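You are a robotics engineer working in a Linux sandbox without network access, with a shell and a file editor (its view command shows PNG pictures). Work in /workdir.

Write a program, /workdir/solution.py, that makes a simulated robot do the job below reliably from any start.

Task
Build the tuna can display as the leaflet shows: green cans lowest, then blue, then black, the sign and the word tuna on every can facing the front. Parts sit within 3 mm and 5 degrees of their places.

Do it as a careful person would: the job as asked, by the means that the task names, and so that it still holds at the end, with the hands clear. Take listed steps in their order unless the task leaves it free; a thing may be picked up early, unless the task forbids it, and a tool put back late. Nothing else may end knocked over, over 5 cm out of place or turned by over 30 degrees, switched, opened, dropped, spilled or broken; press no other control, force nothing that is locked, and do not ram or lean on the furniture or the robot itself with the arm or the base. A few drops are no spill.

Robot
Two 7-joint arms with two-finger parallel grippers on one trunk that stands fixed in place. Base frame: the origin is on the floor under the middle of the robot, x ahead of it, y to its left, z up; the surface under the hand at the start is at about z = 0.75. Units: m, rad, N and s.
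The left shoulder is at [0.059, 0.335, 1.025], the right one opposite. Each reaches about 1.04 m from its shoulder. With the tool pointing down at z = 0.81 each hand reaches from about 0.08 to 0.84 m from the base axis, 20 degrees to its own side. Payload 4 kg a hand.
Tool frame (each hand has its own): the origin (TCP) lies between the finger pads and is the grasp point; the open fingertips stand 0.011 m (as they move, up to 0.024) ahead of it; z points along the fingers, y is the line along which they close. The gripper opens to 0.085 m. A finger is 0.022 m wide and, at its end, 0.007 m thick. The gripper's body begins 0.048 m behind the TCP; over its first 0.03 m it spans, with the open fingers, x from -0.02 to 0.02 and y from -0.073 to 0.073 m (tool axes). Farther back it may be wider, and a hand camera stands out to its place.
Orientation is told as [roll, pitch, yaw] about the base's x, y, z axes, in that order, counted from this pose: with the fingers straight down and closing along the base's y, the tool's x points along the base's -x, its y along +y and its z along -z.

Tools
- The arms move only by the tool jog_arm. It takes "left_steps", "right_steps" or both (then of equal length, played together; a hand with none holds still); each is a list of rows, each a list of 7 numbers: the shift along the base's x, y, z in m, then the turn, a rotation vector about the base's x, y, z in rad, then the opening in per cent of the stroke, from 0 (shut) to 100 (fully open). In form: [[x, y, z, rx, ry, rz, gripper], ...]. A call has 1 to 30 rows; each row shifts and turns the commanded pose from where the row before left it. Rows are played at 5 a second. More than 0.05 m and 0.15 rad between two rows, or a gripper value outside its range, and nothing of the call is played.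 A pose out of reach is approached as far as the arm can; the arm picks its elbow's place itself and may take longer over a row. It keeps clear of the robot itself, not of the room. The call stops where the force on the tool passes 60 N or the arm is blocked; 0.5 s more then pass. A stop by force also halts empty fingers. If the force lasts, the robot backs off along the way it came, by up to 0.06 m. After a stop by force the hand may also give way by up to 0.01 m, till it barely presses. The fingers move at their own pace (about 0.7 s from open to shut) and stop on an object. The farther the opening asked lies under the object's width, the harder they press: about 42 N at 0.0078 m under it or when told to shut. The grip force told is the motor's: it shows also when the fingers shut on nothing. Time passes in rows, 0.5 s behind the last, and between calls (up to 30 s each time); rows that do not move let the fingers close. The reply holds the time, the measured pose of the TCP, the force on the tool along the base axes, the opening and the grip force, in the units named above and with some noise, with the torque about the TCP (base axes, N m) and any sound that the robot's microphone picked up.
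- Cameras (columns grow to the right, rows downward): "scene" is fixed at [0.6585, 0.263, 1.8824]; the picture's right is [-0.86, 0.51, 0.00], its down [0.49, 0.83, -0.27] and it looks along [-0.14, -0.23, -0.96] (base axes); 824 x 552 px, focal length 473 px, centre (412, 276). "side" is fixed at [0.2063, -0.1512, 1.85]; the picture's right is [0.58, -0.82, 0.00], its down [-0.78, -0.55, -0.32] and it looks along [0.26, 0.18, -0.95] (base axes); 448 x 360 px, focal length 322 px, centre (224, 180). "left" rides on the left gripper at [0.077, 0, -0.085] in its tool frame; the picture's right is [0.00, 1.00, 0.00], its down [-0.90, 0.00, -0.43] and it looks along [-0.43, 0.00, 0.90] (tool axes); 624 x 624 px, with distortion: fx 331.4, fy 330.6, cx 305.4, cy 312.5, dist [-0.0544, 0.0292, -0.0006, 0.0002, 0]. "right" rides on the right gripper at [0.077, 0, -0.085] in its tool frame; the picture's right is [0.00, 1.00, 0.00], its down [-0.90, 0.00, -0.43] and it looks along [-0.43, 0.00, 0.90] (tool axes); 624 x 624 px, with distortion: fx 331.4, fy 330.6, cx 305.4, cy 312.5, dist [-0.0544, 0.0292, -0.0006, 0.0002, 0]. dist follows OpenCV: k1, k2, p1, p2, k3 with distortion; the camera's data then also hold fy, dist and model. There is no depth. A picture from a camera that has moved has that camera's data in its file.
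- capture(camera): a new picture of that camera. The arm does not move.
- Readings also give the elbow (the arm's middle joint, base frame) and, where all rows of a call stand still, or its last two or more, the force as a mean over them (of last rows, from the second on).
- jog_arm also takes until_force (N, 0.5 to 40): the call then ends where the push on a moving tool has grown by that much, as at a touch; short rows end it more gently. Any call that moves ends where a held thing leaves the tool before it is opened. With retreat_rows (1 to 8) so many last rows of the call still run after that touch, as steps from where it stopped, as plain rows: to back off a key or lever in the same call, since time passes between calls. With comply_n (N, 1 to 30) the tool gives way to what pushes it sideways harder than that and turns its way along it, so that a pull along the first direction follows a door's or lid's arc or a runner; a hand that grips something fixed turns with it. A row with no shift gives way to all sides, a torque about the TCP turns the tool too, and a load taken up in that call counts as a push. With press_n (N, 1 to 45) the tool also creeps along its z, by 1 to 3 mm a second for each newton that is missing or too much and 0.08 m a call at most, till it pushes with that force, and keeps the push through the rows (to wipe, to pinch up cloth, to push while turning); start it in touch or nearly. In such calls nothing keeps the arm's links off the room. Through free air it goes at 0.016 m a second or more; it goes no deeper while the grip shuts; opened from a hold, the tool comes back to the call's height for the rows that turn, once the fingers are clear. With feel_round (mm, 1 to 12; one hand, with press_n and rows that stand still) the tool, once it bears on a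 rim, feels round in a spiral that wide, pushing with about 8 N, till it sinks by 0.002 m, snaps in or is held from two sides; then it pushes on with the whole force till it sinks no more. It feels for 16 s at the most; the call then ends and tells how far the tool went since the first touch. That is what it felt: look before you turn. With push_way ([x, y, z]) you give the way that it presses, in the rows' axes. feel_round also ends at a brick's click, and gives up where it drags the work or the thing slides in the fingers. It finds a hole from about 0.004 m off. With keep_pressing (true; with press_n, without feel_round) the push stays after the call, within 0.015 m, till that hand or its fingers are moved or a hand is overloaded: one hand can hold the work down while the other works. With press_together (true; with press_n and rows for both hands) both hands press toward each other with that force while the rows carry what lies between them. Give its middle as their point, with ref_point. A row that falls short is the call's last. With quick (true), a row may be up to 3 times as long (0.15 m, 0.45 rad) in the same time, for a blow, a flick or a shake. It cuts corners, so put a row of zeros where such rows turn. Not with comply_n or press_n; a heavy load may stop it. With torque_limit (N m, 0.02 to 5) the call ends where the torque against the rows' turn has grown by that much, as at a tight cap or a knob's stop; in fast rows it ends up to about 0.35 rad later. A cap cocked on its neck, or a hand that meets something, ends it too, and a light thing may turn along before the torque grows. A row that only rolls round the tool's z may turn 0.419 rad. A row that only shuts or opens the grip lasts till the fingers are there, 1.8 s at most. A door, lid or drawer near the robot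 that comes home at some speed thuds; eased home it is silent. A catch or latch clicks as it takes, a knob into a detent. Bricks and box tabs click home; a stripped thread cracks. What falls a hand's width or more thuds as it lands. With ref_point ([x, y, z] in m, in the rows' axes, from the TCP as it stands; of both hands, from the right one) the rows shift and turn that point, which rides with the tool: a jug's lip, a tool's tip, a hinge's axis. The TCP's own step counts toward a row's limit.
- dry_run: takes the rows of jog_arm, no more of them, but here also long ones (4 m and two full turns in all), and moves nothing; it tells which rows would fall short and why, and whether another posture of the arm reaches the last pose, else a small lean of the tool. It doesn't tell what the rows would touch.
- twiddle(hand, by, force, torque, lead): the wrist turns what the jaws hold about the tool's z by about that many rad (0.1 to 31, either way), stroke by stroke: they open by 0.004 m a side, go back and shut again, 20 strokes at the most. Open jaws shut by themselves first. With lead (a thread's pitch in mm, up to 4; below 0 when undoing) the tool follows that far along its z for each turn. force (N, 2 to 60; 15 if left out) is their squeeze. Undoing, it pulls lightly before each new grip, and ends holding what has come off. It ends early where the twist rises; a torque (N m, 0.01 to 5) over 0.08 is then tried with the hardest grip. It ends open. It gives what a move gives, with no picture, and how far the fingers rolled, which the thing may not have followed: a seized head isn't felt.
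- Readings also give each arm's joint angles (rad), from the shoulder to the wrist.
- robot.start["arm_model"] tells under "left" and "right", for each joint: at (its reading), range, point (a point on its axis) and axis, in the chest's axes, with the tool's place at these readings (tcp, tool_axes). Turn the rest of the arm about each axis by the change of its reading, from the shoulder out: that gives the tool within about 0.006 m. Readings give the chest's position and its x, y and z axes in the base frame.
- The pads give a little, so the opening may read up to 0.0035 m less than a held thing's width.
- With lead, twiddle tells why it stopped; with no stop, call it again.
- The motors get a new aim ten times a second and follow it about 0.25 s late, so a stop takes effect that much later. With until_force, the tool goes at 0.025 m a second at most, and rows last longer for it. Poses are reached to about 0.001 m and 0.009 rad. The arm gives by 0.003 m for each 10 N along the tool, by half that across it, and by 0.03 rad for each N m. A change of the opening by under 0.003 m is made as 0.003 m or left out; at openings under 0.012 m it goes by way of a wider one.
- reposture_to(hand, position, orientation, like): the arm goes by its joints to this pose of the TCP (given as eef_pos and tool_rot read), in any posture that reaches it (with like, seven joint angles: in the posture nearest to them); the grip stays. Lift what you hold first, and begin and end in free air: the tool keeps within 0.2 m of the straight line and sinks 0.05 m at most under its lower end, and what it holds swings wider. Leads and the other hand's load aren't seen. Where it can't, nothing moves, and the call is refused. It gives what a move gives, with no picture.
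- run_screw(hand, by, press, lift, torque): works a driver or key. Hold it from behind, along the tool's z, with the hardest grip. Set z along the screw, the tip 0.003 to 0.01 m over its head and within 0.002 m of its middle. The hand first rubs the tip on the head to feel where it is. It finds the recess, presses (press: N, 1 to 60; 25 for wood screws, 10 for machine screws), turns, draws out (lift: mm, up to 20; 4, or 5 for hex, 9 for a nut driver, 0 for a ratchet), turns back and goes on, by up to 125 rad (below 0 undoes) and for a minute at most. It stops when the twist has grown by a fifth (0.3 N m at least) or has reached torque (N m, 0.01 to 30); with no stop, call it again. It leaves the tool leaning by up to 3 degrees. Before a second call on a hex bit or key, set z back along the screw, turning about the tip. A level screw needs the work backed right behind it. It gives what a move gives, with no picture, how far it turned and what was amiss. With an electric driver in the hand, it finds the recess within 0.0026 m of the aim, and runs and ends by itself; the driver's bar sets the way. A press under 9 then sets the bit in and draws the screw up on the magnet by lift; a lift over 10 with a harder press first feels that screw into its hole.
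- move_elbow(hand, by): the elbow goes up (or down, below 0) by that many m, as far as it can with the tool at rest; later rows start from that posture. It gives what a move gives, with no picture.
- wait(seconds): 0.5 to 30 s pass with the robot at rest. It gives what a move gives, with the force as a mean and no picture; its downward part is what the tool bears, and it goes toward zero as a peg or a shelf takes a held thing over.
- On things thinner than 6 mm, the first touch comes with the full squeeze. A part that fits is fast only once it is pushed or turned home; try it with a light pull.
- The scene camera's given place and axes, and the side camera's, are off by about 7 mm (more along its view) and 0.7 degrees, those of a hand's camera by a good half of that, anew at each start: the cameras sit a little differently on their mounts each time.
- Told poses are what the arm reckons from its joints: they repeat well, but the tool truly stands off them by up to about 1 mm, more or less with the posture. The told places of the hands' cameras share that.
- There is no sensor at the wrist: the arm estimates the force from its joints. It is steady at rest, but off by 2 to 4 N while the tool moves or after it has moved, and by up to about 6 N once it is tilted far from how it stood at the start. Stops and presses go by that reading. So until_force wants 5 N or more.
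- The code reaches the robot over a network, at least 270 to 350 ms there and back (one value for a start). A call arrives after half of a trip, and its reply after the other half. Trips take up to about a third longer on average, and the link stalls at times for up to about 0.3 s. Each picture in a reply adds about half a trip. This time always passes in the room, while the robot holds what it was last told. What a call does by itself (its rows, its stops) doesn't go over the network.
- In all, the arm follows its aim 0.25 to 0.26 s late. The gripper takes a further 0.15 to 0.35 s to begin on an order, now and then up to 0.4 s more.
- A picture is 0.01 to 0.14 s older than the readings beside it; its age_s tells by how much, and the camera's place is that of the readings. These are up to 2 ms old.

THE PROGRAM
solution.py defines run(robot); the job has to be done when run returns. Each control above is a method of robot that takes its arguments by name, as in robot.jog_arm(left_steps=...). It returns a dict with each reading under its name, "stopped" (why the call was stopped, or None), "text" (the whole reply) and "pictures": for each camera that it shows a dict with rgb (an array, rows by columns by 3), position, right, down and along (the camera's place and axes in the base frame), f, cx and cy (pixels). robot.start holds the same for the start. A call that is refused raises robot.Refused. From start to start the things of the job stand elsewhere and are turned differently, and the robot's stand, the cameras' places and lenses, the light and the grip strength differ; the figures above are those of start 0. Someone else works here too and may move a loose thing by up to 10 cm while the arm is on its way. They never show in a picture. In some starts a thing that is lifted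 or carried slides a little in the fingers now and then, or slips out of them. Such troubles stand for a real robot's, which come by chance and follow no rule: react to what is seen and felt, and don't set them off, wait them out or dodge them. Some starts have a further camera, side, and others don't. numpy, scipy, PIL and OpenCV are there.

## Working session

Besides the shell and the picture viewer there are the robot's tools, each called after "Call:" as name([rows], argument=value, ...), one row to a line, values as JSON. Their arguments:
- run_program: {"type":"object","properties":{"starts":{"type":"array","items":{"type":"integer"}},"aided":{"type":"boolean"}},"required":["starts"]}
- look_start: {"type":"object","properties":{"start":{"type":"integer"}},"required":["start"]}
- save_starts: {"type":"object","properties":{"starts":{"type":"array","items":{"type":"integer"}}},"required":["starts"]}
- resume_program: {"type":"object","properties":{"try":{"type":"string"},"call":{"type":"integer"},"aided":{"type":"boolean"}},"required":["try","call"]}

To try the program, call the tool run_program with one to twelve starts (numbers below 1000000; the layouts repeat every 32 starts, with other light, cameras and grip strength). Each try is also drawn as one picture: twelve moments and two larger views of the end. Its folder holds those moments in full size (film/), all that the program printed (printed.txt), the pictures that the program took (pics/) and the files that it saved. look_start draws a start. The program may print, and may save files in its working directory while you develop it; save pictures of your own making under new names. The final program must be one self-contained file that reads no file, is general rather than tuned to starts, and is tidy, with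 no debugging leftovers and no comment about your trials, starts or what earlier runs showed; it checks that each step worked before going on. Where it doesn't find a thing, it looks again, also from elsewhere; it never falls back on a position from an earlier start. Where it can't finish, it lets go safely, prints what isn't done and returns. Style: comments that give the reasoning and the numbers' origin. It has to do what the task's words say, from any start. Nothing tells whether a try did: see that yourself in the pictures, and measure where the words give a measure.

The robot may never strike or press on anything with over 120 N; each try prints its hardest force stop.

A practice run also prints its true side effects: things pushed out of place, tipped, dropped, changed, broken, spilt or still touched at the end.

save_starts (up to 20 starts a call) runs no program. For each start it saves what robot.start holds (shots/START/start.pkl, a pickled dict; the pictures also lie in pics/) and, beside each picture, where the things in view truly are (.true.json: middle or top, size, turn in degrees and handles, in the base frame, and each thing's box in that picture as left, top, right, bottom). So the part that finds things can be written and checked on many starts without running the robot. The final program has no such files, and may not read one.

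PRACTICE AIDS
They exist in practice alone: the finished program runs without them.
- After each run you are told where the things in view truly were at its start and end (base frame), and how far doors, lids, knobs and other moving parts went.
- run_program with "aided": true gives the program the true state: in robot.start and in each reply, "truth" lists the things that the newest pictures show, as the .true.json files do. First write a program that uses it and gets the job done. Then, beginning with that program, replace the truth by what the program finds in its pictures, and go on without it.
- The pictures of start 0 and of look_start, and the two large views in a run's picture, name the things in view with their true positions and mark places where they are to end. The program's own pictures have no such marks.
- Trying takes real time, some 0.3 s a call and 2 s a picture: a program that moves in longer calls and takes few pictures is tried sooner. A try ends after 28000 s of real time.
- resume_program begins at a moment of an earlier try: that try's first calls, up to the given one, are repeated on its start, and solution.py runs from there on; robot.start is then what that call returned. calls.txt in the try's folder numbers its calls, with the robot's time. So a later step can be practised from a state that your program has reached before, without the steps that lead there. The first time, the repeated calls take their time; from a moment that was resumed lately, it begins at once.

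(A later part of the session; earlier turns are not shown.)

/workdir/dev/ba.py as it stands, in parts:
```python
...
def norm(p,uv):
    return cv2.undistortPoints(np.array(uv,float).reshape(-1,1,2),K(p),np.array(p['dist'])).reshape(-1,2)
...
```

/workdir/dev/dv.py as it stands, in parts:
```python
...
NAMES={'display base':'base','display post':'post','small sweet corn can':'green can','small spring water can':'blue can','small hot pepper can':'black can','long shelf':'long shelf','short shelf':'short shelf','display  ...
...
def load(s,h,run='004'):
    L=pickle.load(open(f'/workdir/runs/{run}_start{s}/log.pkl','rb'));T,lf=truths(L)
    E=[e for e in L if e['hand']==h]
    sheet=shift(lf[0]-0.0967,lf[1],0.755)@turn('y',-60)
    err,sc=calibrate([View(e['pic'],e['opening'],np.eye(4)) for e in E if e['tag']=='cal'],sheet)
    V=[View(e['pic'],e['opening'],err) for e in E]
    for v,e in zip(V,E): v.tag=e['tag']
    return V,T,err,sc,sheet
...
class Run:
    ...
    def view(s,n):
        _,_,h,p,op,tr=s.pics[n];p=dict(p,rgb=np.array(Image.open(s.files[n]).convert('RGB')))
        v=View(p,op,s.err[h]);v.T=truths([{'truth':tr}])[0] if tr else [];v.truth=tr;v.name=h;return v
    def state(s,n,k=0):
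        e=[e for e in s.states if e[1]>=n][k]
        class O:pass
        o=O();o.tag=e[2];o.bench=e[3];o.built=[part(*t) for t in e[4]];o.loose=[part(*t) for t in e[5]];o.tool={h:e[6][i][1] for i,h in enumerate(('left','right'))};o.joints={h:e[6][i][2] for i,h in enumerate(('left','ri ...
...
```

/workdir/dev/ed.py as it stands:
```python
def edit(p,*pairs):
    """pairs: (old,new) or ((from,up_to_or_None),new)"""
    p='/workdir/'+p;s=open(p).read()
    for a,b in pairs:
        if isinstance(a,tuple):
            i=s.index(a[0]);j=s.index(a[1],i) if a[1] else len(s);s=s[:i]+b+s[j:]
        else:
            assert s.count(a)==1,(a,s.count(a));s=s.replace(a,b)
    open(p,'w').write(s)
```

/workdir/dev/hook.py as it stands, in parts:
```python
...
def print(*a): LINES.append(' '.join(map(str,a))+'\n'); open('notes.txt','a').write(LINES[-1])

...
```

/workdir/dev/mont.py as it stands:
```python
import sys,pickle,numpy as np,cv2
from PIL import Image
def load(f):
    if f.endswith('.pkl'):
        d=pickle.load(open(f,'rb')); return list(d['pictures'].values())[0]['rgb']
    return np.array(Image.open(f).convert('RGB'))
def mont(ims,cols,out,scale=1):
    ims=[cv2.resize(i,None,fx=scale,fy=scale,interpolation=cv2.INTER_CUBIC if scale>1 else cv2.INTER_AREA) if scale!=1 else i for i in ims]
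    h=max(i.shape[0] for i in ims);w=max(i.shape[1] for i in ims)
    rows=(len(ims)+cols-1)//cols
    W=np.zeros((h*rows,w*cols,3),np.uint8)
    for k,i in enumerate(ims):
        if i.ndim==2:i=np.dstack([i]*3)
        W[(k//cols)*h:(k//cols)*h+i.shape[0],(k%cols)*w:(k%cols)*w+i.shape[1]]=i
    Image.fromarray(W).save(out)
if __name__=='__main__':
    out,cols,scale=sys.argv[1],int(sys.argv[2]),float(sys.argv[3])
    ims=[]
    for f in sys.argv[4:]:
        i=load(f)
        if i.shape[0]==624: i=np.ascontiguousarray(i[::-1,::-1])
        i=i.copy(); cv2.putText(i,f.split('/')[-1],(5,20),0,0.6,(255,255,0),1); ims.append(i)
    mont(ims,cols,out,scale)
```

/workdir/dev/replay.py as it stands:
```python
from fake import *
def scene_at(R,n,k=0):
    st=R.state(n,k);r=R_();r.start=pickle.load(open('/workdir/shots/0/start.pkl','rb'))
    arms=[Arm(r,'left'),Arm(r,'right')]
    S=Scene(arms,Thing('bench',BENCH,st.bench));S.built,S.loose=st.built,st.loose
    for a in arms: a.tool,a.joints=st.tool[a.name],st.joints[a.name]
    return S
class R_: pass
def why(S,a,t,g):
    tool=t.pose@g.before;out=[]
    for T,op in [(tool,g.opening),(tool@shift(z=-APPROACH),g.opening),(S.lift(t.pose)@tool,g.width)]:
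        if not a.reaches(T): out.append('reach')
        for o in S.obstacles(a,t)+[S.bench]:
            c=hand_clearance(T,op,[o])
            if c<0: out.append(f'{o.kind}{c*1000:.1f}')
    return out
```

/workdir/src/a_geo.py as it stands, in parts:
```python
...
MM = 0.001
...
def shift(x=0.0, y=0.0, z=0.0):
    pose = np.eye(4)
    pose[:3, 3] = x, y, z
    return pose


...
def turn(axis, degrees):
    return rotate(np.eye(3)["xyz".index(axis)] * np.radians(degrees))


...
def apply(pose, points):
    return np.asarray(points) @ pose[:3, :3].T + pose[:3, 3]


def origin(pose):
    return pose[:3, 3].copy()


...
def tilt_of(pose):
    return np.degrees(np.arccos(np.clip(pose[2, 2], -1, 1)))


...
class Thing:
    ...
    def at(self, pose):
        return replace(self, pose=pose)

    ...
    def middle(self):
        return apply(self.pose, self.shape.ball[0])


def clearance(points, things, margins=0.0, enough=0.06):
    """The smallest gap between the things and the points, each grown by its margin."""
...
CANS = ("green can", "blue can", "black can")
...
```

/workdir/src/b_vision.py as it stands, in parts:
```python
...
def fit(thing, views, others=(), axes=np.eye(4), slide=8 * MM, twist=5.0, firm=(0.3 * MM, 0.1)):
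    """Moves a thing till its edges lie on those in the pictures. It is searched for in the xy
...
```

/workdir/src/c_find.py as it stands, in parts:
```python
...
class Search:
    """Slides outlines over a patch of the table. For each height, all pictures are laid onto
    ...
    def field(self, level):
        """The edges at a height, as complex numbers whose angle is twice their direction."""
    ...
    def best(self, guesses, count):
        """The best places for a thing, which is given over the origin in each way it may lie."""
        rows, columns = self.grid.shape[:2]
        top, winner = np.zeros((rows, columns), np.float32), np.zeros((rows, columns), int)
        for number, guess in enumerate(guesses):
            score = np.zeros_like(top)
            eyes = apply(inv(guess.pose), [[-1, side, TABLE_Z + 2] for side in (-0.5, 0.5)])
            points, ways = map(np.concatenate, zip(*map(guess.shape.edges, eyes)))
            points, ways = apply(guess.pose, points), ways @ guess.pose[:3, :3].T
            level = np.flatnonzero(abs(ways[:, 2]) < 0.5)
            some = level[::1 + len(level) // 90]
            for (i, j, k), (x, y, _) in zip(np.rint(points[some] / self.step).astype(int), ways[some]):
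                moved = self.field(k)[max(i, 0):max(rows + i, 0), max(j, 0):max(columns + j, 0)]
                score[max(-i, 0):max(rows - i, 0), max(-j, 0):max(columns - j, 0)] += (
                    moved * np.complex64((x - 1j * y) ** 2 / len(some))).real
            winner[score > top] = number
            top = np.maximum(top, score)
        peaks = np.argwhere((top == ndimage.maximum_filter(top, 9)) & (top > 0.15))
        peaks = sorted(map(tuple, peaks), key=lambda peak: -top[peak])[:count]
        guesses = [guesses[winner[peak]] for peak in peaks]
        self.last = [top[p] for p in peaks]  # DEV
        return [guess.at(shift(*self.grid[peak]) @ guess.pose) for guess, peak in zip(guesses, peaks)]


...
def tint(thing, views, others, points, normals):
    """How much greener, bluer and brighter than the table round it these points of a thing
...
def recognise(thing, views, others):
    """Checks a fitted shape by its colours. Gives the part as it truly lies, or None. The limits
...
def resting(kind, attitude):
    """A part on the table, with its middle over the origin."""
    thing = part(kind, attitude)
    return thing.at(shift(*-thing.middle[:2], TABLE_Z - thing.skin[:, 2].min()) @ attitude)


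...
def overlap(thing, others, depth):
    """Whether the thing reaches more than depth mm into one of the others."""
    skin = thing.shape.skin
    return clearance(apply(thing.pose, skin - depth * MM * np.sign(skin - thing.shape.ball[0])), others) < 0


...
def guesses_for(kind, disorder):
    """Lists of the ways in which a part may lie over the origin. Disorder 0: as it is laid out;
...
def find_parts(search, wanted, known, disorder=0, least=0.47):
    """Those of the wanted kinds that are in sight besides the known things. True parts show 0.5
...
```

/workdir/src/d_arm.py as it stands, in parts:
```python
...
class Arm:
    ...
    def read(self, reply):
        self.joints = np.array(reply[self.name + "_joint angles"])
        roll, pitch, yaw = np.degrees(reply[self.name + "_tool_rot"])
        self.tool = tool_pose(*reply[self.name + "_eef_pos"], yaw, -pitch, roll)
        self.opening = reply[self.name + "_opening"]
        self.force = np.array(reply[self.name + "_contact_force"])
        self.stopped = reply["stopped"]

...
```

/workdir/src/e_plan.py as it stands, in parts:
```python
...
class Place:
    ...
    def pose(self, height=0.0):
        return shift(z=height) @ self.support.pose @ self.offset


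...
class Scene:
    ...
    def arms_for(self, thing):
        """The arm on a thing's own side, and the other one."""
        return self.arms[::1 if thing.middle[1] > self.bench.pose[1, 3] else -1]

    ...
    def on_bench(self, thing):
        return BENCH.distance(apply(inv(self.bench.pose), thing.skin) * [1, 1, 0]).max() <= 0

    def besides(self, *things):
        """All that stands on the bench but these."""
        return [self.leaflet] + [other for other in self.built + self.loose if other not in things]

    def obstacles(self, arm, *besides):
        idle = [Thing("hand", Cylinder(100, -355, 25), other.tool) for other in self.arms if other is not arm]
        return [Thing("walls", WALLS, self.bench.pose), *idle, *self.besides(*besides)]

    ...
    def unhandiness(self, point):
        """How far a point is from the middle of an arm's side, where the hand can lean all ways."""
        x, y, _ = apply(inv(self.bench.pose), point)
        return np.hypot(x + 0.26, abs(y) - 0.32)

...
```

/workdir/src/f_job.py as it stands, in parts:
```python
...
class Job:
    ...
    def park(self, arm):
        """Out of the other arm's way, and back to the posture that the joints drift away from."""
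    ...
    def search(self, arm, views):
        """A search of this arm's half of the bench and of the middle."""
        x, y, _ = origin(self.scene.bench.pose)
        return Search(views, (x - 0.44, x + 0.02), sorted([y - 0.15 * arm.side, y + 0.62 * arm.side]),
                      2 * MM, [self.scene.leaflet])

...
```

View /workdir/dev/m.png

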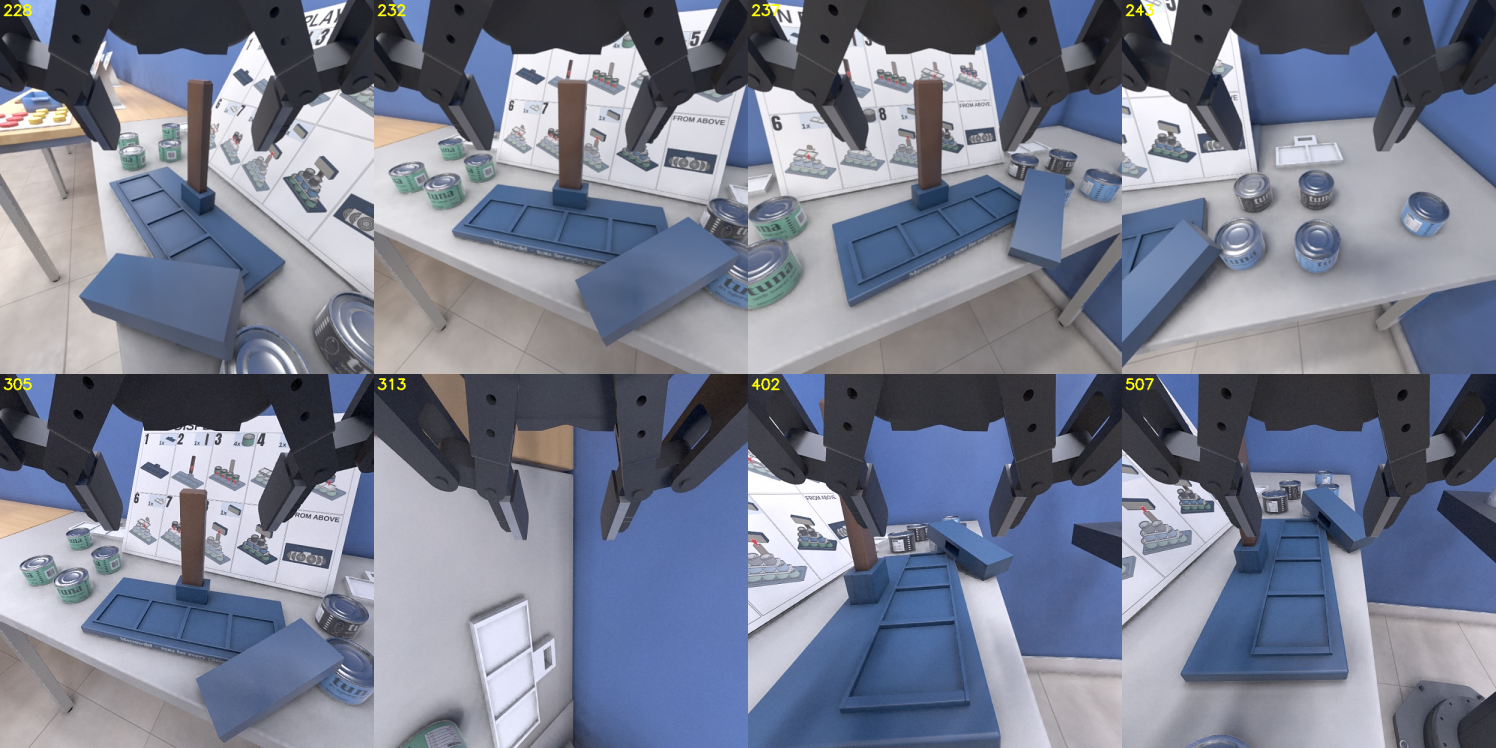

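```bash
cd /workdir/dev && cat > t37.py <<'E'
from replay import *
R=Run('016_start37')
V=[R.view(n) for n in (228,232,237,243,247,251,255)]
S=scene_at(R,255)
x,y,_=origin(S.bench.pose)
se=Search(V,(x-.44,x+.02),sorted([y+.15,y-.62]),2*MM,[S.leaflet])
print([t.kind for t in S.besides()])
for d,l in ((1,.62),(2,.47)):
    t0=time.time();f=find_parts(se,['sign'],S.besides(),d,l)
    print(d,time.time()-t0,[(t.kind,t.middle*1000) for t in f])
    for t,q in sorted(find_parts.fits,key=lambda p:-p[1])[:5]:
        r=recognise(t,V,S.besides());print('  ',round(q,2),t.middle*1000,t.pose[2,:3],bool(r))
t=max(find_parts.fits,key=lambda p:p[1])[0]
def patch(x,y,z,normal):
    points=np.array(list(itertools.product(*(np.arange(a,b+1)*MM for a,b in (x,y,z)))));return tint(t,V,S.besides(),points,np.array(normal))
print([patch((x,x),(-55,55),(8,42),[x/12,0,0]) for x in(-12,12)],[patch((-8,8),(25,55),(z,z),[0,0,z/25-1]) for z in (0,50)])
E
OMP_NUM_THREADS=1 python3 t37.py & cat > t36.py <<'E'
from replay import *
R=Run('016_start36');S=scene_at(R,327);[park(a) for a in S.arms]
thing=[t for t in S.loose if t.kind=='sign'][0];self=S
arm,_=S.arms_for(thing);obstacles=S.obstacles(arm,thing)
def gain(way):
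    gaps = [clearance(thing.skin + share * origin(way), obstacles) for share in np.linspace(0, 1, 12)]
    free = self.on_bench(thing.at(way @ thing.pose)) and min(gaps) > min(gaps[0], 4 * MM) - MM
    nearer = self.unhandiness(thing.middle) - self.unhandiness(apply(way, thing.middle))
    return gaps[-1] - gaps[0] + 0.3 * nearer if free else 0
way = max((shift(*apply(turn("z", yaw), [length, 0, 0])) for length in (0.04, 0.08, 0.14, 0.2) for yaw in range(0, 360, 15)), key=gain)
print(origin(way),gain(way),clearance(thing.skin,obstacles),[(t.kind,t.middle) for t in S.loose if t.middle[1]<0])
E
OMP_NUM_THREADS=1 python3 t36.py; wait
```

```text
[-0.01 -0.04  0.  ] 0.0011363890412564108 0.03454487734668649 [('blue can', array([ 0.59, -0.33,  0.77])), ('short shelf', array([ 0.71, -0.44,  0.75])), ('black can', array([ 0.67, -0.34,  0.77])), ('blue can', array([ 0.57, -0.25,  0.77])), ('blue can', array([ 0.61, -0.42,  0.77])), ('black can', array([ 0.67, -0.25,  0.77])), ('sign', array([ 0.85, -0.35,  0.76]))]
['leaflet', 'base', 'post', 'green can', 'green can', 'green can', 'green can', 'long shelf', 'blue can', 'black can', 'blue can', 'short shelf', 'black can']
1 7.019606351852417 []
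   0.25 [461.37  33.23 774.99] [-0. -0.  1.] True
   0.24 [461.41  52.   774.98] [-0. -0.  1.] True
   0.22 [461.57  99.7  774.99] [-0.  0.  1.] False
   0.19 [ 462.79 -128.63  761.96] [-1. -0.  0.] False
   0.19 [ 451.82 -198.13  775.  ] [0. 0. 1.] False
2 54.653892040252686 []
   0.5 [ 821.09 -440.03  771.98] [-0.74 -0.06 -0.67] False
   0.47 [ 817.22 -458.04  775.46] [-0.75  0.   -0.66] False
   0.47 [ 787.68 -461.44  801.71] [-0.75  0.66  0.  ] False
   0.46 [ 817.11 -476.2   775.46] [-0.75  0.   -0.66] False
   0.45 [ 817.09 -489.22  775.46] [-0.75  0.   -0.66] False
[array([0., 0., 0.]), array([-0.01,  0.02, -0.13])] [array([-0.01,  0.08, -0.17]), array([0., 0., 0.])]
```

```bash
cd /workdir && python3 - <<'E'
import glob,re
for f in sorted(glob.glob('runs/*/notes.txt')):
    L=open(f).read().split('\n');calls={}
    for l in open(f.replace('notes','calls')):
        p=l.split()
        if p and p[0].isdigit(): calls[int(p[0])]=float(p[1])
    kind=None;n=0;out=[]
    for l in L:
        if ' PLAN ' in l: kind=l.split(' PLAN ')[1][:11]
        if ' gripped ' in l: g=int(l.split('/')[0]);n+=1
        m=re.search(r'STOP (\d+) stopped in row (\d+).*left the tool',l)
        if m: out.append(f'{kind}#{n} +{int(m[1])-g}calls row{m[2]}')
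        if 'slipped out' in l: out.append(f'{kind}#{n} slipped')
    if out: print(f.split('/')[1],n,out)
E
```

```text
012_start1 16 ['green can l#4 +1calls row4', 'green can l#4 +5calls row1', 'blue can ri#11 +2calls row15']
012_start6 18 ['green can l#5 +2calls row10', 'green can l#6 +1calls row4', 'long shelf #8 +2calls row11', 'blue can ri#10 +1calls row4']
013_start12 17 ['green can l#5 +1calls row5', 'black can r#14 +3calls row9']
013_start13 15 ['green can l#5 +3calls row7', 'blue can ri#8 +1calls row4']
014_start11 14 ['long shelf #6 +3calls row4']
014_start37 20 ['post right #1 +3calls row4', 'green can l#5 +1calls row4', 'black can r#15 +3calls row12', 'black can r#17 +3calls row11', 'sign right #20 +7calls row5']
014_start9 19 ['green can l#2 +3calls row1', 'blue can ri#10 +1calls row4', 'short shelf#13 +3calls row4', 'black can r#15 +1calls row4', 'sign right #18 +5calls row6', 'sign right #18 +41calls row2']
```

```bash
cd /workdir && cat src/b_vision.py
```

```text
from a_geo import *  # DEV
# ---------------------------------------------------------------------------- pictures

class View:
    """A picture from a hand camera, with the camera's pose set right by its mount error."""

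    def __init__(self, picture, opening, mount_error):
        self.rgb = np.asarray(picture["rgb"], np.float32)
        self.focal = np.array([picture["f"], picture.get("fy", picture["f"])])
        self.centre = np.array([picture["cx"], picture["cy"]])
        self.distortion = picture.get("dist", np.zeros(5))
        axes = np.array([picture["right"], picture["down"], picture["along"]]).T
        self.told = shift(*picture["position"])
        self.told[:3, :3] = Rotation.from_matrix(axes).as_matrix()
        self.pose = self.told @ mount_error
        self.tool = self.told @ inv(CAMERA_MOUNT)
        self.hand = [p.at(self.tool @ p.pose) for p in hand_pieces(round(opening / MM))]

    @property
    def eye(self):
        return origin(self.pose)

    def would_see(self, tool, points, others):
        """Which points this camera would see with the tool at another pose."""
        back = self.tool @ inv(tool)
        return self.sees(apply(back, points), [other.at(back @ other.pose) for other in others], 3 * MM)

    def project(self, points):
        local = apply(inv(self.pose), points)
        depth = np.maximum(local[..., 2], 1e-3)
        x, y = np.clip(local[..., 0] / depth, -9, 9), np.clip(local[..., 1] / depth, -9, 9)
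        k1, k2, p1, p2, k3 = self.distortion
        r2 = x * x + y * y
        radial = 1 + r2 * (k1 + r2 * (k2 + r2 * k3))
        bent = np.stack([x * radial + 2 * p1 * x * y + p2 * (r2 + 2 * x * x),
                         y * radial + 2 * p2 * x * y + p1 * (r2 + 2 * y * y)], axis=-1)
        return bent * self.focal + self.centre

    def sees(self, points, others=(), grow=1.5 * MM):
        """Which points are in the picture and hidden neither by the hand nor by the others."""
        flat = np.reshape(points, (-1, 3))
        pixels = self.project(flat)
        seen = ((pixels > 5) & (pixels < np.array(self.rgb.shape[1::-1]) - 6)).all(axis=1)
        for thing in (*self.hand, *others):
            seen[seen] = ~thing.hides(flat[seen], self.eye, grow)
        return seen.reshape(np.shape(points)[:-1])

    def sample(self, pixels):
        grid = np.asarray(pixels, np.float32).reshape(len(pixels), -1, 2)
        colours = cv2.remap(self.rgb, grid, None, cv2.INTER_LINEAR, borderMode=cv2.BORDER_REPLICATE)
        return colours.reshape(*np.shape(pixels)[:-1], 3)

    def colours(self, points):
        return self.sample(self.project(points))

    def flatten(self, grid, others=(), grow=3 * MM):
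        """The picture laid onto a grid of points, and where that is valid."""
        seen = self.sees(grid[::4, ::4], others, grow).repeat(4, axis=0).repeat(4, axis=1)
        seen = ndimage.minimum_filter(seen[:grid.shape[0], :grid.shape[1]], 7)
        return self.colours(grid), seen


def plane_grid(pose, x_range, y_range, step):
    x, y = np.meshgrid(np.arange(*x_range, step), np.arange(*y_range, step), indexing="ij")
    return apply(pose, np.stack([x, y, 0 * x], axis=-1))


def small_move(values):
    return shift(*values[:3]) @ rotate(values[3:6])


def contrast(rgb):
    """A grey picture without its shading."""
    grey = cv2.GaussianBlur(rgb.mean(axis=2), None, 1.0)
    return np.clip(128 * grey / (cv2.GaussianBlur(grey, None, 12) + 1), 0, 255).astype(np.uint8)


def match_corners(a, b, valid, spacing):
    """Corners in the valid part of picture a, and where they are in picture b."""
    spots = cv2.goodFeaturesToTrack(a, 60, 0.05, spacing, mask=valid.astype(np.uint8), blockSize=7)
    if spots is None:
        return np.zeros((2, 0, 2))
    a, b = (np.where(ndimage.maximum_filter(valid, 25), flat, 128).astype(np.uint8) for flat in (a, b))
    flow = dict(winSize=(25, 25), maxLevel=3)
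    there = cv2.calcOpticalFlowPyrLK(a, b, spots, None, **flow)[0]
    back = cv2.calcOpticalFlowPyrLK(b, a, there, None, **flow)[0]
    good = np.linalg.norm(back - spots, axis=2)[:, 0] < 0.3
    return np.array([spots[good, 0], there[good, 0]], float)


def calibrate(views, sheet):
    """The camera's mount error, from several views of the leaflet, whose face is the xy plane
    of sheet. With the right error, all views put a printed corner at one spot of one plane.
    Also gives what scatter is left, in m."""
    step = 0.6 * MM
    grid = plane_grid(sheet, (0, SHEET_HEIGHT), (-SHEET_WIDTH / 2, SHEET_WIDTH / 2), step)
    flats = [view.flatten(grid, grow=8 * MM) for view in views]
    flats = [(contrast(rgb), ndimage.minimum_filter(seen, 25)) for rgb, seen in flats]

    def rays(view, spots):
        points = apply(sheet, np.c_[spots[:, ::-1] * step - [0, SHEET_WIDTH / 2], 0 * spots[:, 0]])
        return apply(inv(view.pose), points)

    pairs = []
    for (a, (flat_a, seen_a)), (b, (flat_b, seen_b)) in itertools.combinations(zip(views, flats), 2):
        here, there = match_corners(flat_a, flat_b, seen_a & seen_b, 16)
        if len(here) >= 5:
            pairs.append(((a, rays(a, here)), (b, rays(b, there))))
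    if len(pairs) < len(views):
        return np.eye(4), 1.0

    def misses(values):
        to_plane = inv(sheet @ small_move([0, 0, *values[6:], 0]))

        def hits(view, ways):
            camera = to_plane @ view.told @ small_move(values)
            ways = ways @ camera[:3, :3].T
            return camera[:2, 3] - ways[:, :2] * camera[2, 3] / ways[:, 2:]

        return np.concatenate([hits(*a) - hits(*b) for a, b in pairs]).ravel() / MM

    values = optimize.least_squares(misses, np.zeros(9), loss="soft_l1", x_scale=0.005).x
    result = optimize.least_squares(misses, values, loss="cauchy", f_scale=0.4, x_scale=0.005)
    return small_move(result.x), np.median(abs(result.fun)) * MM


# ---------------------------------------------------------------------------- fitting edges

FAINT_EDGE = 0.03    # change of brightness per pixel that counts half; grain gives about 0.01


def edge_profiles(thing, view, others, frame, reach):
    """For each edge point in view: how steeply the picture gets brighter across it, in steps of
    half a pixel up to reach, and by how many pixels each small move of frame shifts it."""
    points, ways = thing.shape.edges(apply(inv(thing.pose), view.eye))
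    points, ways = apply(thing.pose, points), ways @ thing.pose[:3, :3].T
    seen = view.sees(points, others)
    points, ways = points[seen], ways[seen]
    if not seen.any():
        return np.zeros((0, 4 * reach + 1)), np.zeros((0, 6))
    pixels = view.project(points)
    along = unit(view.project(points + 1e-4 * ways) - pixels)
    across = along[:, ::-1] * [1, -1]
    offsets = np.arange(-2 * reach - 6, 2 * reach + 7) / 2
    lines = pixels[:, None] + offsets[:, None] * across[:, None]
    profile = np.mean([view.sample(lines + s * along[:, None]) for s in range(-2, 3)], axis=0)
    slope = 2 * ndimage.gaussian_filter1d(profile, 1.6, axis=1, order=1)
    level = ndimage.uniform_filter1d(profile.mean(axis=2), 25, axis=1) + 20
    if reach <= 6:  # one level for the whole profile leaves its peaks exactly where they are
        level = level.mean(axis=1, keepdims=True)
    strength = np.copysign(np.sqrt((slope ** 2).mean(axis=2)) / level, slope.sum(axis=2))[:, 6:-6]
    axes = frame[:3, :3].T
    moves = [*axes, *(np.cross(axis, points - origin(frame)) for axis in axes)]
    shifts = [((view.project(points + 1e-5 * m) - pixels) * across).sum(axis=1) / 1e-5 for m in moves]
    return strength, np.stack(shifts, axis=1)


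def saturate(strength):
    return strength ** 2 / (strength ** 2 + FAINT_EDGE ** 2)


def all_profiles(thing, views, others, axes, reach):
    """Also gives a function that moves the thing along and about the axes, set at its middle."""
    frame = axes.copy()
    frame[:3, 3] = thing.middle
    slopes, shifts = zip(*(edge_profiles(thing, view, others, frame, reach) for view in views))
    return (np.concatenate(slopes), np.concatenate(shifts),
            lambda values: thing.at(frame @ small_move(values) @ inv(frame) @ thing.pose))


def try_poses(thing, views, others, axes, slide, twist):
    """Parallel edges lie only 2 to 5 mm apart, so all poses are tried, on ever finer grids."""
    span, coarseness = np.array([slide, slide, np.radians(twist)]), np.inf
    while coarseness > 2:
        _, shifts, _ = all_profiles(thing, views, others, axes, 1)
        if len(shifts) < 20:
            break
        sweep = abs(shifts[:, [0, 1, 5]]) * span
        reach = int(min(sweep.sum(axis=1).max(), 150)) + 2
        slopes, shifts, moved = all_profiles(thing, views, others, axes, reach)
        some = np.arange(0, len(shifts), 1 + len(shifts) // 700)
        counts = np.clip(np.ceil(np.percentile(sweep, 90, axis=0) / 1.5), 0, 9).astype(int)
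        coarseness = max((np.percentile(sweep, 90, axis=0) / np.maximum(counts, 1)).max(), 1)
        table = ndimage.maximum_filter1d(saturate(slopes[some]), int(coarseness) | 1, axis=1)
        table = ndimage.gaussian_filter1d(table, 0.6 * coarseness, axis=1)
        tries = np.array(list(itertools.product(
            *(np.arange(-n, n + 1) * s / max(n, 1) for n, s in zip(counts, span)))))
        places = (2 * (tries @ shifts[some][:, [0, 1, 5]].T + reach) + 0.5).astype(np.int16)
        scores = table[np.arange(len(some)), np.clip(places, 0, 4 * reach)].mean(axis=1)
        x, y, spin = tries[np.argmax(scores - 0.01 * ((tries / (span + 1e-9)) ** 2).sum(axis=1))]
        thing, span = moved([x, y, 0, 0, 0, spin]), span / 3
    return thing


def refine(thing, views, others, axes, slide, twist, firm):
    """Robust least squares on the nearest peak of each profile. Blur lets bright things look
    larger and dark ones smaller, by about 0.2 pixels: that is a seventh unknown."""
    prior = 1 / np.array([*[min(slide, 5 * MM)] * 2, firm[0], *np.radians([firm[1], firm[1], max(twist, 0.01)]), 0.25])
    total = np.zeros(7)
    for allowed, reach in ((0.8 * MM, 10), (0.5 * MM, 6), (0.3 * MM, 4), (0.15 * MM, 4), (0.1 * MM, 4)):
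        slopes, shifts, moved = all_profiles(thing, views, others, axes, reach)
        if len(shifts) < 20:
            return thing, 0.0
        tolerance = np.hypot(0.6, allowed * np.linalg.norm(shifts[:, :3], axis=1))
        offsets = np.arange(1 - 2 * reach, 2 * reach) / 2
        left, here, right = abs(slopes[:, :-2]), abs(slopes[:, 1:-1]), abs(slopes[:, 2:])
        peaks = (here >= left) & (here > right)
        nearness = np.exp(-0.5 * (offsets / (1.5 * tolerance[:, None])) ** 2)
        best = np.argmax(peaks * np.minimum(here, 3 * FAINT_EDGE) * nearness, axis=1)
        left, here, right, peak, slope = (values[np.arange(len(best)), best]
                                          for values in (left, here, right, peaks, slopes[:, 1:-1]))
        shifts = np.c_[shifts, -np.sign(slope)]
        miss = (offsets[best] + 0.25 * peak * (right - left) / (2 * here - left - right + 1e-9)
                - shifts[:, 6] * (0.2 + total[6]))
        found = peak * saturate(here)
        # Neighbouring points share their errors, so that ten count as about one.
        weight = found / (1 + (miss / tolerance) ** 2) ** 2 / (10 * 0.5 ** 2)
        values = np.linalg.solve(shifts.T * weight @ shifts + np.diag(prior ** 2),
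                                 shifts.T @ (weight * miss) - prior ** 2 * total)
        total += values
        thing = moved(values)
    return thing, np.mean(found * (abs(miss) < 2 * tolerance))


def likelier(near, far):
    """One of two fits. The farther one is from the expected one, the better it has to be."""
    return far if far[1] > near[1] + 0.01 + 8 * distance(far[0].pose, near[0].pose) else near


def fit(thing, views, others=(), axes=np.eye(4), slide=8 * MM, twist=5.0, firm=(0.3 * MM, 0.1)):
    """Moves a thing till its edges lie on those in the pictures. It is searched for in the xy
    plane of axes (the table, or the finger pads) as far as slide and twist; it leaves that plane
    by about firm (m, degrees). Gives the thing and the share of its edges that were found."""
    if thing.kind in CANS and abs(thing.pose[:3, 2] @ axes[:3, 2]) > 0.9:
        twist = 0  # its outline doesn't tell that
    levels = (0, -firm[0], firm[0]) if firm[0] >= MM else (0,)
    starts = [try_poses(thing.at(shift(*level * axes[:3, 2]) @ thing.pose), views, others, axes, slide, twist)
              for level in levels]
    near, *far = (refine(start, views, others, axes, slide, twist, firm) for start in (thing, *starts))
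    return likelier(near, max(far, key=lambda found: found[1]))


def track_label(can, before, guess, view):
    """Follows a can's print from the view before into a new one, where the can is near the guess.
    That tells its distance far better than its outline does. Gives the can, or None."""
    step, eye = 0.3 * MM, apply(inv(can.pose), before.eye)

    def wall(spots):
        radians = np.arctan2(eye[1], eye[0]) + (spots[..., 0] - 110) * step / LABEL.radius
        return LABEL.wall(radians, spots[..., 1] * step)

    grid = wall(np.stack(np.meshgrid(np.arange(220), np.arange(126)), axis=-1))
    facing = (unit(eye - grid) * unit(grid * [1, 1, 0])).sum(axis=2)
    valid = (facing > 0.3) & (abs(grid[..., 2] - 18 * MM) < 12 * MM)
    known = contrast(before.colours(apply(can.pose, grid)))
    for _ in range(3):
        here, there = match_corners(known, contrast(view.colours(apply(guess.pose, grid))), valid, 6)
        if len(here) < 12:
            return None
        pixels = view.project(apply(guess.pose, wall(there)))
        result = optimize.least_squares(
            lambda values: (view.project(apply(guess.pose @ small_move(values), wall(here))) - pixels).ravel(),
            np.zeros(6), loss="cauchy", f_scale=0.3, x_scale=[MM] * 3 + [0.03] * 3)
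        guess = guess.at(guess.pose @ small_move(result.x))
    track_label.info = len(here), np.median(abs(result.fun))  # DEV
    return guess if np.median(abs(result.fun)) < 0.4 else None
```

```bash
cd /workdir/dev && cat > t37.py <<'E'
from replay import *
R=Run('016_start37')
V=[R.view(n) for n in (228,232,237,243,247,251,255)]
S=scene_at(R,255);K=S.besides()
x,y,_=origin(S.bench.pose)
se=Search(V,(x-.44,x+.02),sorted([y+.15,y-.62]),2*MM,[S.leaflet])
c=np.array([0.491,-0.093,0.781])
t=resting('sign',turn('z',43)@turn('y',90));t=t.at(shift(*c-t.middle)@t.pose)
f,q=fit(t,V,K,slide=7*MM,twist=4);print(q,f.middle,overlap(f,K,4),recognise(f,V,K) is not None)
for i,G in enumerate(guesses_for('sign',2)):
    B=se.best(G,300)
    print(i,len(G),np.round(se.last[:20:4],2),[(k,round(float(se.last[k]),2),np.round((b.middle-c)*1000),overlap(b,K,4)) for k,b in enumerate(B) if np.linalg.norm(b.middle-c)<.015][:2])
im=np.hstack([abs(se.field(k)) for k in (375,387,395,396,397)])
Image.fromarray((im*255).clip(0,255).astype(np.uint8)).save('m.png')
E
OMP_NUM_THREADS=1 python3 t37.py
```

```text
0.25342275071979226 [ 0.49 -0.09  0.78] False True
0 45 [0.41 0.32 0.3  0.29 0.28] []
1 360 [0.38 0.36 0.36 0.35 0.34] []
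2 900 [0.64 0.57 0.54 0.54 0.53] [(219, 0.32, array([-10.,   6.,  -4.]), np.False_)]
3 45 [0.43 0.39 0.37 0.3  0.28] []
4 360 [0.47 0.39 0.34 0.33 0.32] [(4, 0.39, array([-8.,  2., -3.]), np.False_)]
5 900 [0.58 0.54 0.54 0.51 0.5 ] [(8, 0.54, array([-2.,  0., -3.]), np.False_)]
6 45 [0.39 0.35 0.3  0.28 0.27] []
```

```bash
cd /workdir/dev && cat tsurv.py; ls ../runs | tr '\n' ' '; sed -n '/^775/,$p' ../runs/016_start37/notes.txt | cut -c1-130 | grep -v "dry \| stop \|survey\|no route" | head -50
```

```text
from replay import *
from multiprocessing import Pool
import c_find
D=pickle.load(open('surv.pkl','rb'))
def one(d):
    name,ns,last,h,tr=d;R=Run(name);V=[R.view(n) for n in ns];st=R.state(last);side=1 if h=='left' else -1
    x,y,_=origin(st.bench);t0=time.process_time()
    lf=[t for t in tr if t['name']=='leaflet']
    if lf: st.leaflet.pose=shift(lf[0]['centre'][0]-0.0967,lf[0]['centre'][1],0.755)@turn('y',-60)
    search=Search(V,(x-.44,x+.02),sorted([y-.1*side,y+.62*side]),2*MM,[st.leaflet]);known=[st.leaflet]+st.built
    want=list((KIT-Counter(t.kind for t in st.built)).elements())
    F=find_parts(search,want,known,1)
    T=[t for t in tr if t['name'] in NAMES and side*(t['centre'][1]-y)>-.05 and not any(b.kind==NAMES[t['name']] and np.linalg.norm(b.middle-t['centre'])<.012 for b in st.built)]
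    out=[];Q=[]
    for f in F:
        c=[t for t in T if NAMES[t['name']]==f.kind and np.linalg.norm(f.middle-t['centre'])<.03]
        if not c: out.append(f'FALSE {f.kind} {f.middle}');continue
        t=c[0];T.remove(t);e=(f.middle-t['centre'])*1000;dy=wrap(yaw_of(f.pose)-t['yaw']-90)
        if f.kind=='post':dy=wrap(2*dy)/2
        if np.linalg.norm(e)>2.8 or (abs(dy)>6 and (t['tilt']==0 or f.kind=='post')): out.append(f'OFF {f.kind} {e.round(1)} {dy:.0f} tilt{t["tilt"]}')
        Q.append((f.kind[-5:],fit(f,V,known,slide=MM,twist=1)[1]))
    out+=[f"MISS {t['name']} {t['centre']} tilt{t['tilt']}" for t in T]
    if out: print(name,last,*out,flush=True)
    return Q,time.process_time()-t0
if __name__=='__main__':
    if len(sys.argv)>1: D=[d for d in D if f'{d[0]}:{d[2]}' in sys.argv[1:] or d[0] in sys.argv[1:]]
    with Pool(2) as p: r=p.map(one,D,1)
    Q=sum((x[0] for x in r),[])
    for k in sorted({q[0] for q in Q}): print(k,np.percentile([q[1] for q in Q if q[0]==k],[0,5,50,100]))
    print('time',np.mean([x[1] for x in r]))
002_start0 003_start0 004_start1 004_start10 004_start12 004_start13 004_start4 004_start9 005_start0 006_start0 007_start0 008_start0 009_start0 010_start0 011_start0 012_start1 012_start2 012_start3 012_start4 012_start5 012_start6 012_start7 012_start8 013_start10 013_start11 013_start12 013_start13 013_start14 013_start15 013_start36 013_start37 013_start39 013_start9 014_start10 014_start11 014_start36 014_start37 014_start39 014_start9 015_start2 015_start36 015_start37 015_start9 016_start2 016_start36 016_start37 016_start9 775/775 t1949 pick 0.50 sign err[30.6 101.7 0.3] 145.3d
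776/775 t1952 gripped 0.00 [-1.5 2.7 -2.3]
The fingers didn't get the sign.
796/796 t1994 base again 0.81 base err[-0.2 -0.1 -0.2] -0.7d
   MISSING ['sign']
   MISSING ['sign']
   MISSING ['sign']
865/861 t2203 PLAN sign left bench 45.00 90.00 50.00
870/870 t2216 pick? 0.04 0.45 sign err[30.7 107.5 -1.4] 143.8d
The sign isn't as it was.
888/888 t2255 base again 0.81 base err[-0.2 -0.0 -0.1] -0.7d
   MISSING ['sign']
   MISSING ['sign']
   MISSING ['sign']
956/953 t2463 PLAN sign left bench -161.57 90.00 50.00
966/966 t2479 pick? None 0.55 sign err[31.7 99.6 0.0] 145.4d
The sign isn't as it was.
986/986 t2519 base again 0.81 base err[-0.4 0.0 0.0] -0.7d
   MISSING ['sign']
   MISSING ['sign']
1041/1037 t2682 PLAN sign right bench 45.00 90.00 50.00
1048/1048 t2722 pick? 0.00 0.45 sign err[30.7 110.0 -2.6] 145.5d
The sign isn't as it was.
1069/1069 t2764 base again 0.73 base err[-0.3 -0.9 -1.1] -0.9d
1091/1088 t2824 PLAN sign right bench 90.00 45.00 24.00
1101/1101 t2844 pick 0.80 sign err[-1.1 -1.4 -0.6] -0.2d
1102/1101 t2847 gripped 24.80 [0.2 2.9 4.1]
1104/1104 t2848 centred 0.39 sign err[-0.7 -14.1 6.1] -1.7d tilt70 [0.1 -2.7 -2.1][3.9 0.0 -0.0]
1110/1110 t2861 held 0.56 sign err[-2.4 -1.5 0.7] 3.2d tilt84 [0.1 8.3 -10.3][5.5 0.1 -0.4]
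   SLID sign [  0.1   8.3 -10.3] 5.5
1120/1110 t2903 PLAN sign right bench 90.00 45.00 24.00
1130/1130 t2920 pick 0.93 sign err[-1.6 -0.7 -0.7] 114.4d
1131/1130 t2923 gripped 24.10 [2.2 1.2 3.2]
1133/1133 t2924 centred 0.95 sign err[-1.8 -0.1 -0.6] 57.0d [-0.0 0.3 0.1][0.1 0.2 0.0]
1139/1139 t2937 held 0.96 sign err[-1.5 0.8 -0.6] -0.9d [-0.6 -0.9 -0.2][0.1 -0.1 -0.2]
1147/1139 t2968 PLAN sign right post 90.00 15.00 24.00
1157/1157 t2984 pick 0.92 sign err[-1.4 0.1 -0.2] -0.2d
1158/1157 t2986 gripped 24.10 [0.2 0.3 1.3]
1160/1160 t2988 centred 0.90 sign err[-1.6 0.3 -0.3] -0.4d [-0.8 -0.5 0.6][0.1 0.1 0.1]
   TESTDROP 1163 sign 0 81
dropped
1202/1199 t3096 PLAN sign right bench 45.00 90.00 50.00
1206/1206 t3103 pick? 0.04 0.15 sign err[-7.7 60.4 4.2] 2.1d
The sign isn't as it was.
Not done: The sign won't go to its place. Still to be placed: green can, green can, green can, green can, long shelf, blue can, bl
```

```bash
cd /workdir/dev && cat > mksurv.py <<'E'
from dv import *
D=[]
for d in sorted(glob.glob('/workdir/runs/01[3-9]*')+glob.glob('/workdir/runs/02*')):
    name=d.split('/')[-1]
    if name.startswith('015') or not os.path.exists(d+'/log.pkl'): continue
    R=Run(name);since=0
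    for e in R.states:
        if e[2] in('PLAN','height','pick','pick?','review','held'): since=e[1]
        if e[2]=='survey':
            last=max(n for n in R.pics if n<=e[1]);h=R.pics[last][2]
            ns=[n for n in R.pics if since<n<=last and R.pics[n][2]==h and R.pics[n][4]>.083][-7:]
            if not ns or R.pics[last][5] is None: continue
            tr={}
            for n in ns:
                for t in R.pics[n][5]: tr[t['name'],tuple(t['centre'])]=t
            D.append((name,ns,last,h,list(tr.values())))
pickle.dump(D,open('surv.pkl','wb'));print(len(D))
for name,ns,last,h,tr in D:
    odd=[(NAMES[t['name']],t['centre'],t['tilt']) for t in tr if t['name'] in NAMES and t['tilt']!=(0) and not (t['name']=='display post' and (t['centre'][2]<.757 or t['tilt']<5))]
    if odd: print(name,last,h,len(ns),odd)
E
python3 mksurv.py
```

```text
172
013_start10 853 right 4 [('long shelf', [0.521, -0.105, 0.791], 54), ('blue can', [0.47, -0.105, 0.776], 90), ('blue can', [0.47, -0.165, 0.776], 90), ('blue can', [0.464, -0.049, 0.776], 91), ('short shelf', [0.242, -0.148, 0.005], 180), ('black can', [-1.116, -0.668, 0.027], 90), ('black can', [0.161, -0.093, 0.072], 90)]
013_start10 908 right 4 [('long shelf', [0.521, -0.105, 0.791], 54), ('blue can', [0.47, -0.105, 0.776], 90), ('blue can', [0.47, -0.165, 0.776], 90), ('blue can', [0.464, -0.049, 0.776], 91), ('short shelf', [0.242, -0.148, 0.005], 180), ('black can', [-1.116, -0.668, 0.027], 90), ('black can', [0.161, -0.093, 0.072], 90)]
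013_start10 963 right 4 [('long shelf', [0.521, -0.105, 0.791], 54), ('blue can', [0.47, -0.105, 0.776], 90), ('blue can', [0.47, -0.165, 0.776], 90), ('blue can', [0.464, -0.049, 0.776], 91), ('short shelf', [0.242, -0.148, 0.005], 180), ('black can', [-1.116, -0.668, 0.027], 90), ('black can', [0.161, -0.093, 0.072], 90)]
013_start10 1018 right 4 [('long shelf', [0.521, -0.105, 0.791], 54), ('blue can', [0.47, -0.105, 0.776], 90), ('blue can', [0.47, -0.165, 0.776], 90), ('blue can', [0.464, -0.049, 0.776], 91), ('short shelf', [0.242, -0.148, 0.005], 180), ('black can', [-1.116, -0.668, 0.027], 90), ('black can', [0.161, -0.093, 0.072], 90)]
013_start10 1073 right 4 [('long shelf', [0.521, -0.105, 0.791], 54), ('blue can', [0.47, -0.105, 0.776], 90), ('blue can', [0.47, -0.165, 0.776], 90), ('blue can', [0.464, -0.049, 0.776], 91), ('short shelf', [0.242, -0.148, 0.005], 180), ('black can', [-1.116, -0.668, 0.027], 90), ('black can', [0.161, -0.093, 0.072], 90)]
013_start10 1128 right 4 [('long shelf', [0.521, -0.105, 0.791], 54), ('blue can', [0.47, -0.105, 0.776], 90), ('blue can', [0.47, -0.165, 0.776], 90), ('blue can', [0.464, -0.049, 0.776], 91), ('short shelf', [0.242, -0.148, 0.005], 180), ('black can', [-1.116, -0.668, 0.027], 90), ('black can', [0.161, -0.093, 0.072], 90)]
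013_start10 1183 right 4 [('long shelf', [0.521, -0.105, 0.791], 54), ('blue can', [0.47, -0.105, 0.776], 90), ('blue can', [0.47, -0.165, 0.776], 90), ('blue can', [0.464, -0.049, 0.776], 91), ('short shelf', [0.242, -0.148, 0.005], 180), ('black can', [-1.116, -0.668, 0.027], 90), ('black can', [0.161, -0.093, 0.072], 90)]
013_start10 1238 right 4 [('long shelf', [0.521, -0.105, 0.791], 54), ('blue can', [0.47, -0.105, 0.776], 90), ('blue can', [0.47, -0.165, 0.776], 90), ('blue can', [0.464, -0.049, 0.776], 91), ('short shelf', [0.242, -0.148, 0.005], 180), ('black can', [-1.116, -0.668, 0.027], 90), ('black can', [0.161, -0.093, 0.072], 90)]
014_start10 202 left 4 [('post', [0.613, -0.099, 0.846], 180)]
014_start10 453 right 4 [('post', [0.614, -0.103, 0.847], 177)]
014_start37 761 right 4 [('black can', [0.575, -0.141, 0.776], 17)]
014_start37 791 right 4 [('black can', [0.575, -0.141, 0.776], 17)]
014_start37 824 right 4 [('black can', [0.575, -0.141, 0.776], 17)]
014_start37 854 right 4 [('black can', [0.575, -0.141, 0.776], 17)]
014_start37 884 right 4 [('black can', [0.575, -0.141, 0.776], 17)]
014_start37 914 right 4 [('black can', [0.575, -0.141, 0.776], 17)]
014_start37 944 right 4 [('black can', [0.575, -0.141, 0.776], 17)]
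014_start37 974 right 4 [('black can', [0.575, -0.141, 0.776], 17)]
014_start37 1241 right 4 [('sign', [0.647, -0.183, 0.775], 180)]
014_start9 799 right 4 [('sign', [0.855, -0.217, 0.762], 90)]
014_start9 835 right 4 [('sign', [0.888, -0.211, 0.762], 90)]
016_start2 246 right 6 [('sign', [0.65, -0.256, 0.762], 90)]
016_start2 401 right 6 [('sign', [0.677, -0.258, 0.815], 90)]
016_start36 267 right 6 [('sign', [0.847, -0.351, 0.762], 90)]
016_start36 297 right 7 [('sign', [0.847, -0.351, 0.762], 90)]
016_start36 327 right 7 [('sign', [0.847, -0.351, 0.762], 90)]
016_start37 255 right 7 [('sign', [0.491, -0.093, 0.781], 90)]
016_start37 273 left 4 [('sign', [0.491, -0.093, 0.781], 90)]
016_start37 287 right 7 [('sign', [0.491, -0.093, 0.781], 90)]
016_start37 347 left 6 [('sign', [0.491, -0.093, 0.781], 90)]
016_start37 366 right 4 [('sign', [0.491, -0.093, 0.781], 90)]
016_start37 381 left 7 [('sign', [0.491, -0.093, 0.781], 90)]
016_start37 395 right 7 [('sign', [0.491, -0.093, 0.781], 90)]
016_start37 438 left 7 [('sign', [0.491, -0.093, 0.781], 90)]
016_start37 456 right 4 [('sign', [0.491, -0.093, 0.781], 90)]
016_start37 470 left 7 [('sign', [0.491, -0.093, 0.781], 90)]
016_start37 484 right 7 [('sign', [0.491, -0.093, 0.781], 90)]
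016_start37 499 left 7 [('sign', [0.491, -0.093, 0.781], 90)]
016_start37 543 left 7 [('sign', [0.491, -0.093, 0.781], 90)]
016_start37 561 right 4 [('sign', [0.491, -0.093, 0.781], 90)]
016_start37 575 left 7 [('sign', [0.491, -0.093, 0.781], 90)]
016_start37 621 left 7 [('sign', [0.491, -0.093, 0.781], 90)]
016_start37 639 right 4 [('sign', [0.491, -0.093, 0.781], 90)]
016_start37 653 left 7 [('sign', [0.491, -0.093, 0.781], 90)]
016_start37 667 right 7 [('sign', [0.491, -0.093, 0.781], 90)]
016_start37 713 left 7 [('sign', [0.491, -0.093, 0.781], 90)]
016_start37 732 right 4 [('sign', [0.491, -0.093, 0.781], 90)]
016_start37 747 left 7 [('sign', [0.491, -0.093, 0.781], 90)]
016_start37 762 right 7 [('sign', [0.491, -0.093, 0.781], 90)]
016_start37 814 left 7 [('sign', [0.491, -0.093, 0.781], 90)]
016_start37 832 right 4 [('sign', [0.491, -0.093, 0.781], 90)]
016_start37 846 left 7 [('sign', [0.491, -0.093, 0.781], 90)]
016_start37 861 right 7 [('sign', [0.491, -0.093, 0.781], 90)]
016_start37 906 left 7 [('sign', [0.491, -0.093, 0.781], 90)]
016_start37 924 right 4 [('sign', [0.491, -0.093, 0.781], 90)]
016_start37 938 left 7 [('sign', [0.491, -0.093, 0.781], 90)]
016_start37 953 right 7 [('sign', [0.491, -0.093, 0.781], 90)]
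016_start37 1004 left 7 [('sign', [0.491, -0.093, 0.781], 90)]
016_start37 1022 right 4 [('sign', [0.491, -0.093, 0.781], 90)]
016_start37 1037 left 7 [('sign', [0.491, -0.093, 0.781], 90)]
016_start37 1088 right 7 [('sign', [0.491, -0.093, 0.781], 90)]
016_start37 1199 right 6 [('sign', [0.671, -0.366, 0.767], 77)]
016_start9 420 right 6 [('sign', [0.636, -0.239, 0.815], 90)]
```

```bash
cd /workdir/dev && cp -r ../src /tmp/src_016 && python3 - <<'E'
from ed import edit
edit('src/c_find.py',
('''        """The best places for a thing, which is given over the origin in each way it may lie."""''',
'''        """The best places for a thing, which is given over the origin in each way it may lie. Any
        long line fits the edges of one direction, so the worse of two directions counts more."""'''),
("            score = np.zeros_like(top)\n","            scores = np.zeros((2, rows, columns), np.float32)\n"),
(("            some = level[::1 + len(level) // 90]","            winner[score > top]"),
"""            along = abs(ways[level] @ ways[level[0]]) > 0.7
            for score, family in zip(scores, (level[along], level[~along])):
                some = family[::1 + len(family) // 45]
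                for (i, j, k), (x, y, _) in zip(np.rint(points[some] / self.step).astype(int), ways[some]):
                    moved = self.field(k)[max(i, 0):max(rows + i, 0), max(j, 0):max(columns + j, 0)]
                    score[max(-i, 0):max(rows - i, 0), max(-j, 0):max(columns - j, 0)] += (
                        moved * np.complex64((x - 1j * y) ** 2 / len(some))).real
            score = 0.75 * scores.min(axis=0) + 0.25 * scores.max(axis=0)
"""),
("top > 0.15","top > 0.1"))
E
cat > tone.py <<'E'
from replay import *
from multiprocessing import Pool
import c_find
D={f'{d[0]}:{d[2]}':d for d in pickle.load(open('surv.pkl','rb'))}
class Ends(Boxes):
    def edges(self, eye):
        points, ways = super().edges(eye)
        a = abs(ways[:, 1]) < 0.5
        return points[a], ways[a]
EN=Ends((-12, 12, -65, 65, 0, 50),spacing=2)
def one(c):
    key,kind=c;name,ns,last,h,tr=D[key];R=Run(name);V=[R.view(n) for n in ns];st=R.state(last);side=1 if h=='left' else -1
    x,y,_=origin(st.bench);t0=time.process_time()
    lf=[t for t in tr if t['name']=='leaflet']
    if lf: st.leaflet.pose=shift(lf[0]['centre'][0]-0.0967,lf[0]['centre'][1],0.755)@turn('y',-60)
    search=Search(V,(x-.44,x+.02),sorted([y-.15*side,y+.62*side]),2*MM,[st.leaflet])
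    T=[t for t in tr if NAMES.get(t['name'])==kind];T=[t for t in T if t['tilt'] or kind not in CANS]
    known=[st.leaflet]+st.built+[t for t in st.loose if not(t.kind==kind and (kind not in CANS or any(np.linalg.norm(t.middle-u['centre'])<.03 for u in T)))]
    F=find_parts(search,[kind],known,2,0.4);out=[];seen=[]
    for t,q in sorted(find_parts.fits,key=lambda p:-p[1]):
        if q<.42 or len(out)>3: break
        if any(np.linalg.norm(t.middle-s)<.02 for s in seen): continue
        e=min([np.linalg.norm(t.middle-u['centre'])*1000 for u in T]+[999]);r=recognise(t,V,known)
        if r or e<15:
            seen.append(t.middle);out.append(f"{'TRUE' if e<15 else 'false'}{'' if r else '-REJ'} q{q:.2f}"+(f" e{e:.0f} tilt{tilt_of(r.pose if r else t.pose):.0f}" if e<15 else f" {t.middle}")+(f" ends{fit(replace(t,shape=EN),V,known,slide=MM,twist=0)[1]:.2f}" if kind=='sign' else ''))
    print(key,kind,[u['tilt'] for u in T],f'{time.process_time()-t0:.0f}s',' | '.join(out),flush=True)
C=[(f'016_start37:{n}','sign') for n in (255,273,287,347,381,395,499,1088,1199)]+[(k,'sign') for k in '014_start37:1241 014_start9:799 014_start9:835 016_start2:246 016_start2:401 016_start36:267 016_start9:420 013_start11:74 013_start37:92'.split()]
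C+=[('014_start37:761','black can'),('013_start10:853','long shelf')]+[('016_start37:381',k) for k in ('short shelf','black can','blue can')]+[('016_start37:395',k) for k in ('long shelf','green can')]
if __name__=='__main__':
    if len(sys.argv)>1: C=[tuple(a.split(',')) for a in sys.argv[1:]]
    with Pool(2) as p: p.map(one,[c for c in C if c[0] in D],1)
E
OMP_NUM_THREADS=1 timeout 3000 python3 tone.py > tone.out 2>&1; cat tone.out
```

```text
Still running in the background as job /tmp/bash_jobs.1000/d85a8288c656 (pid 7854).
```

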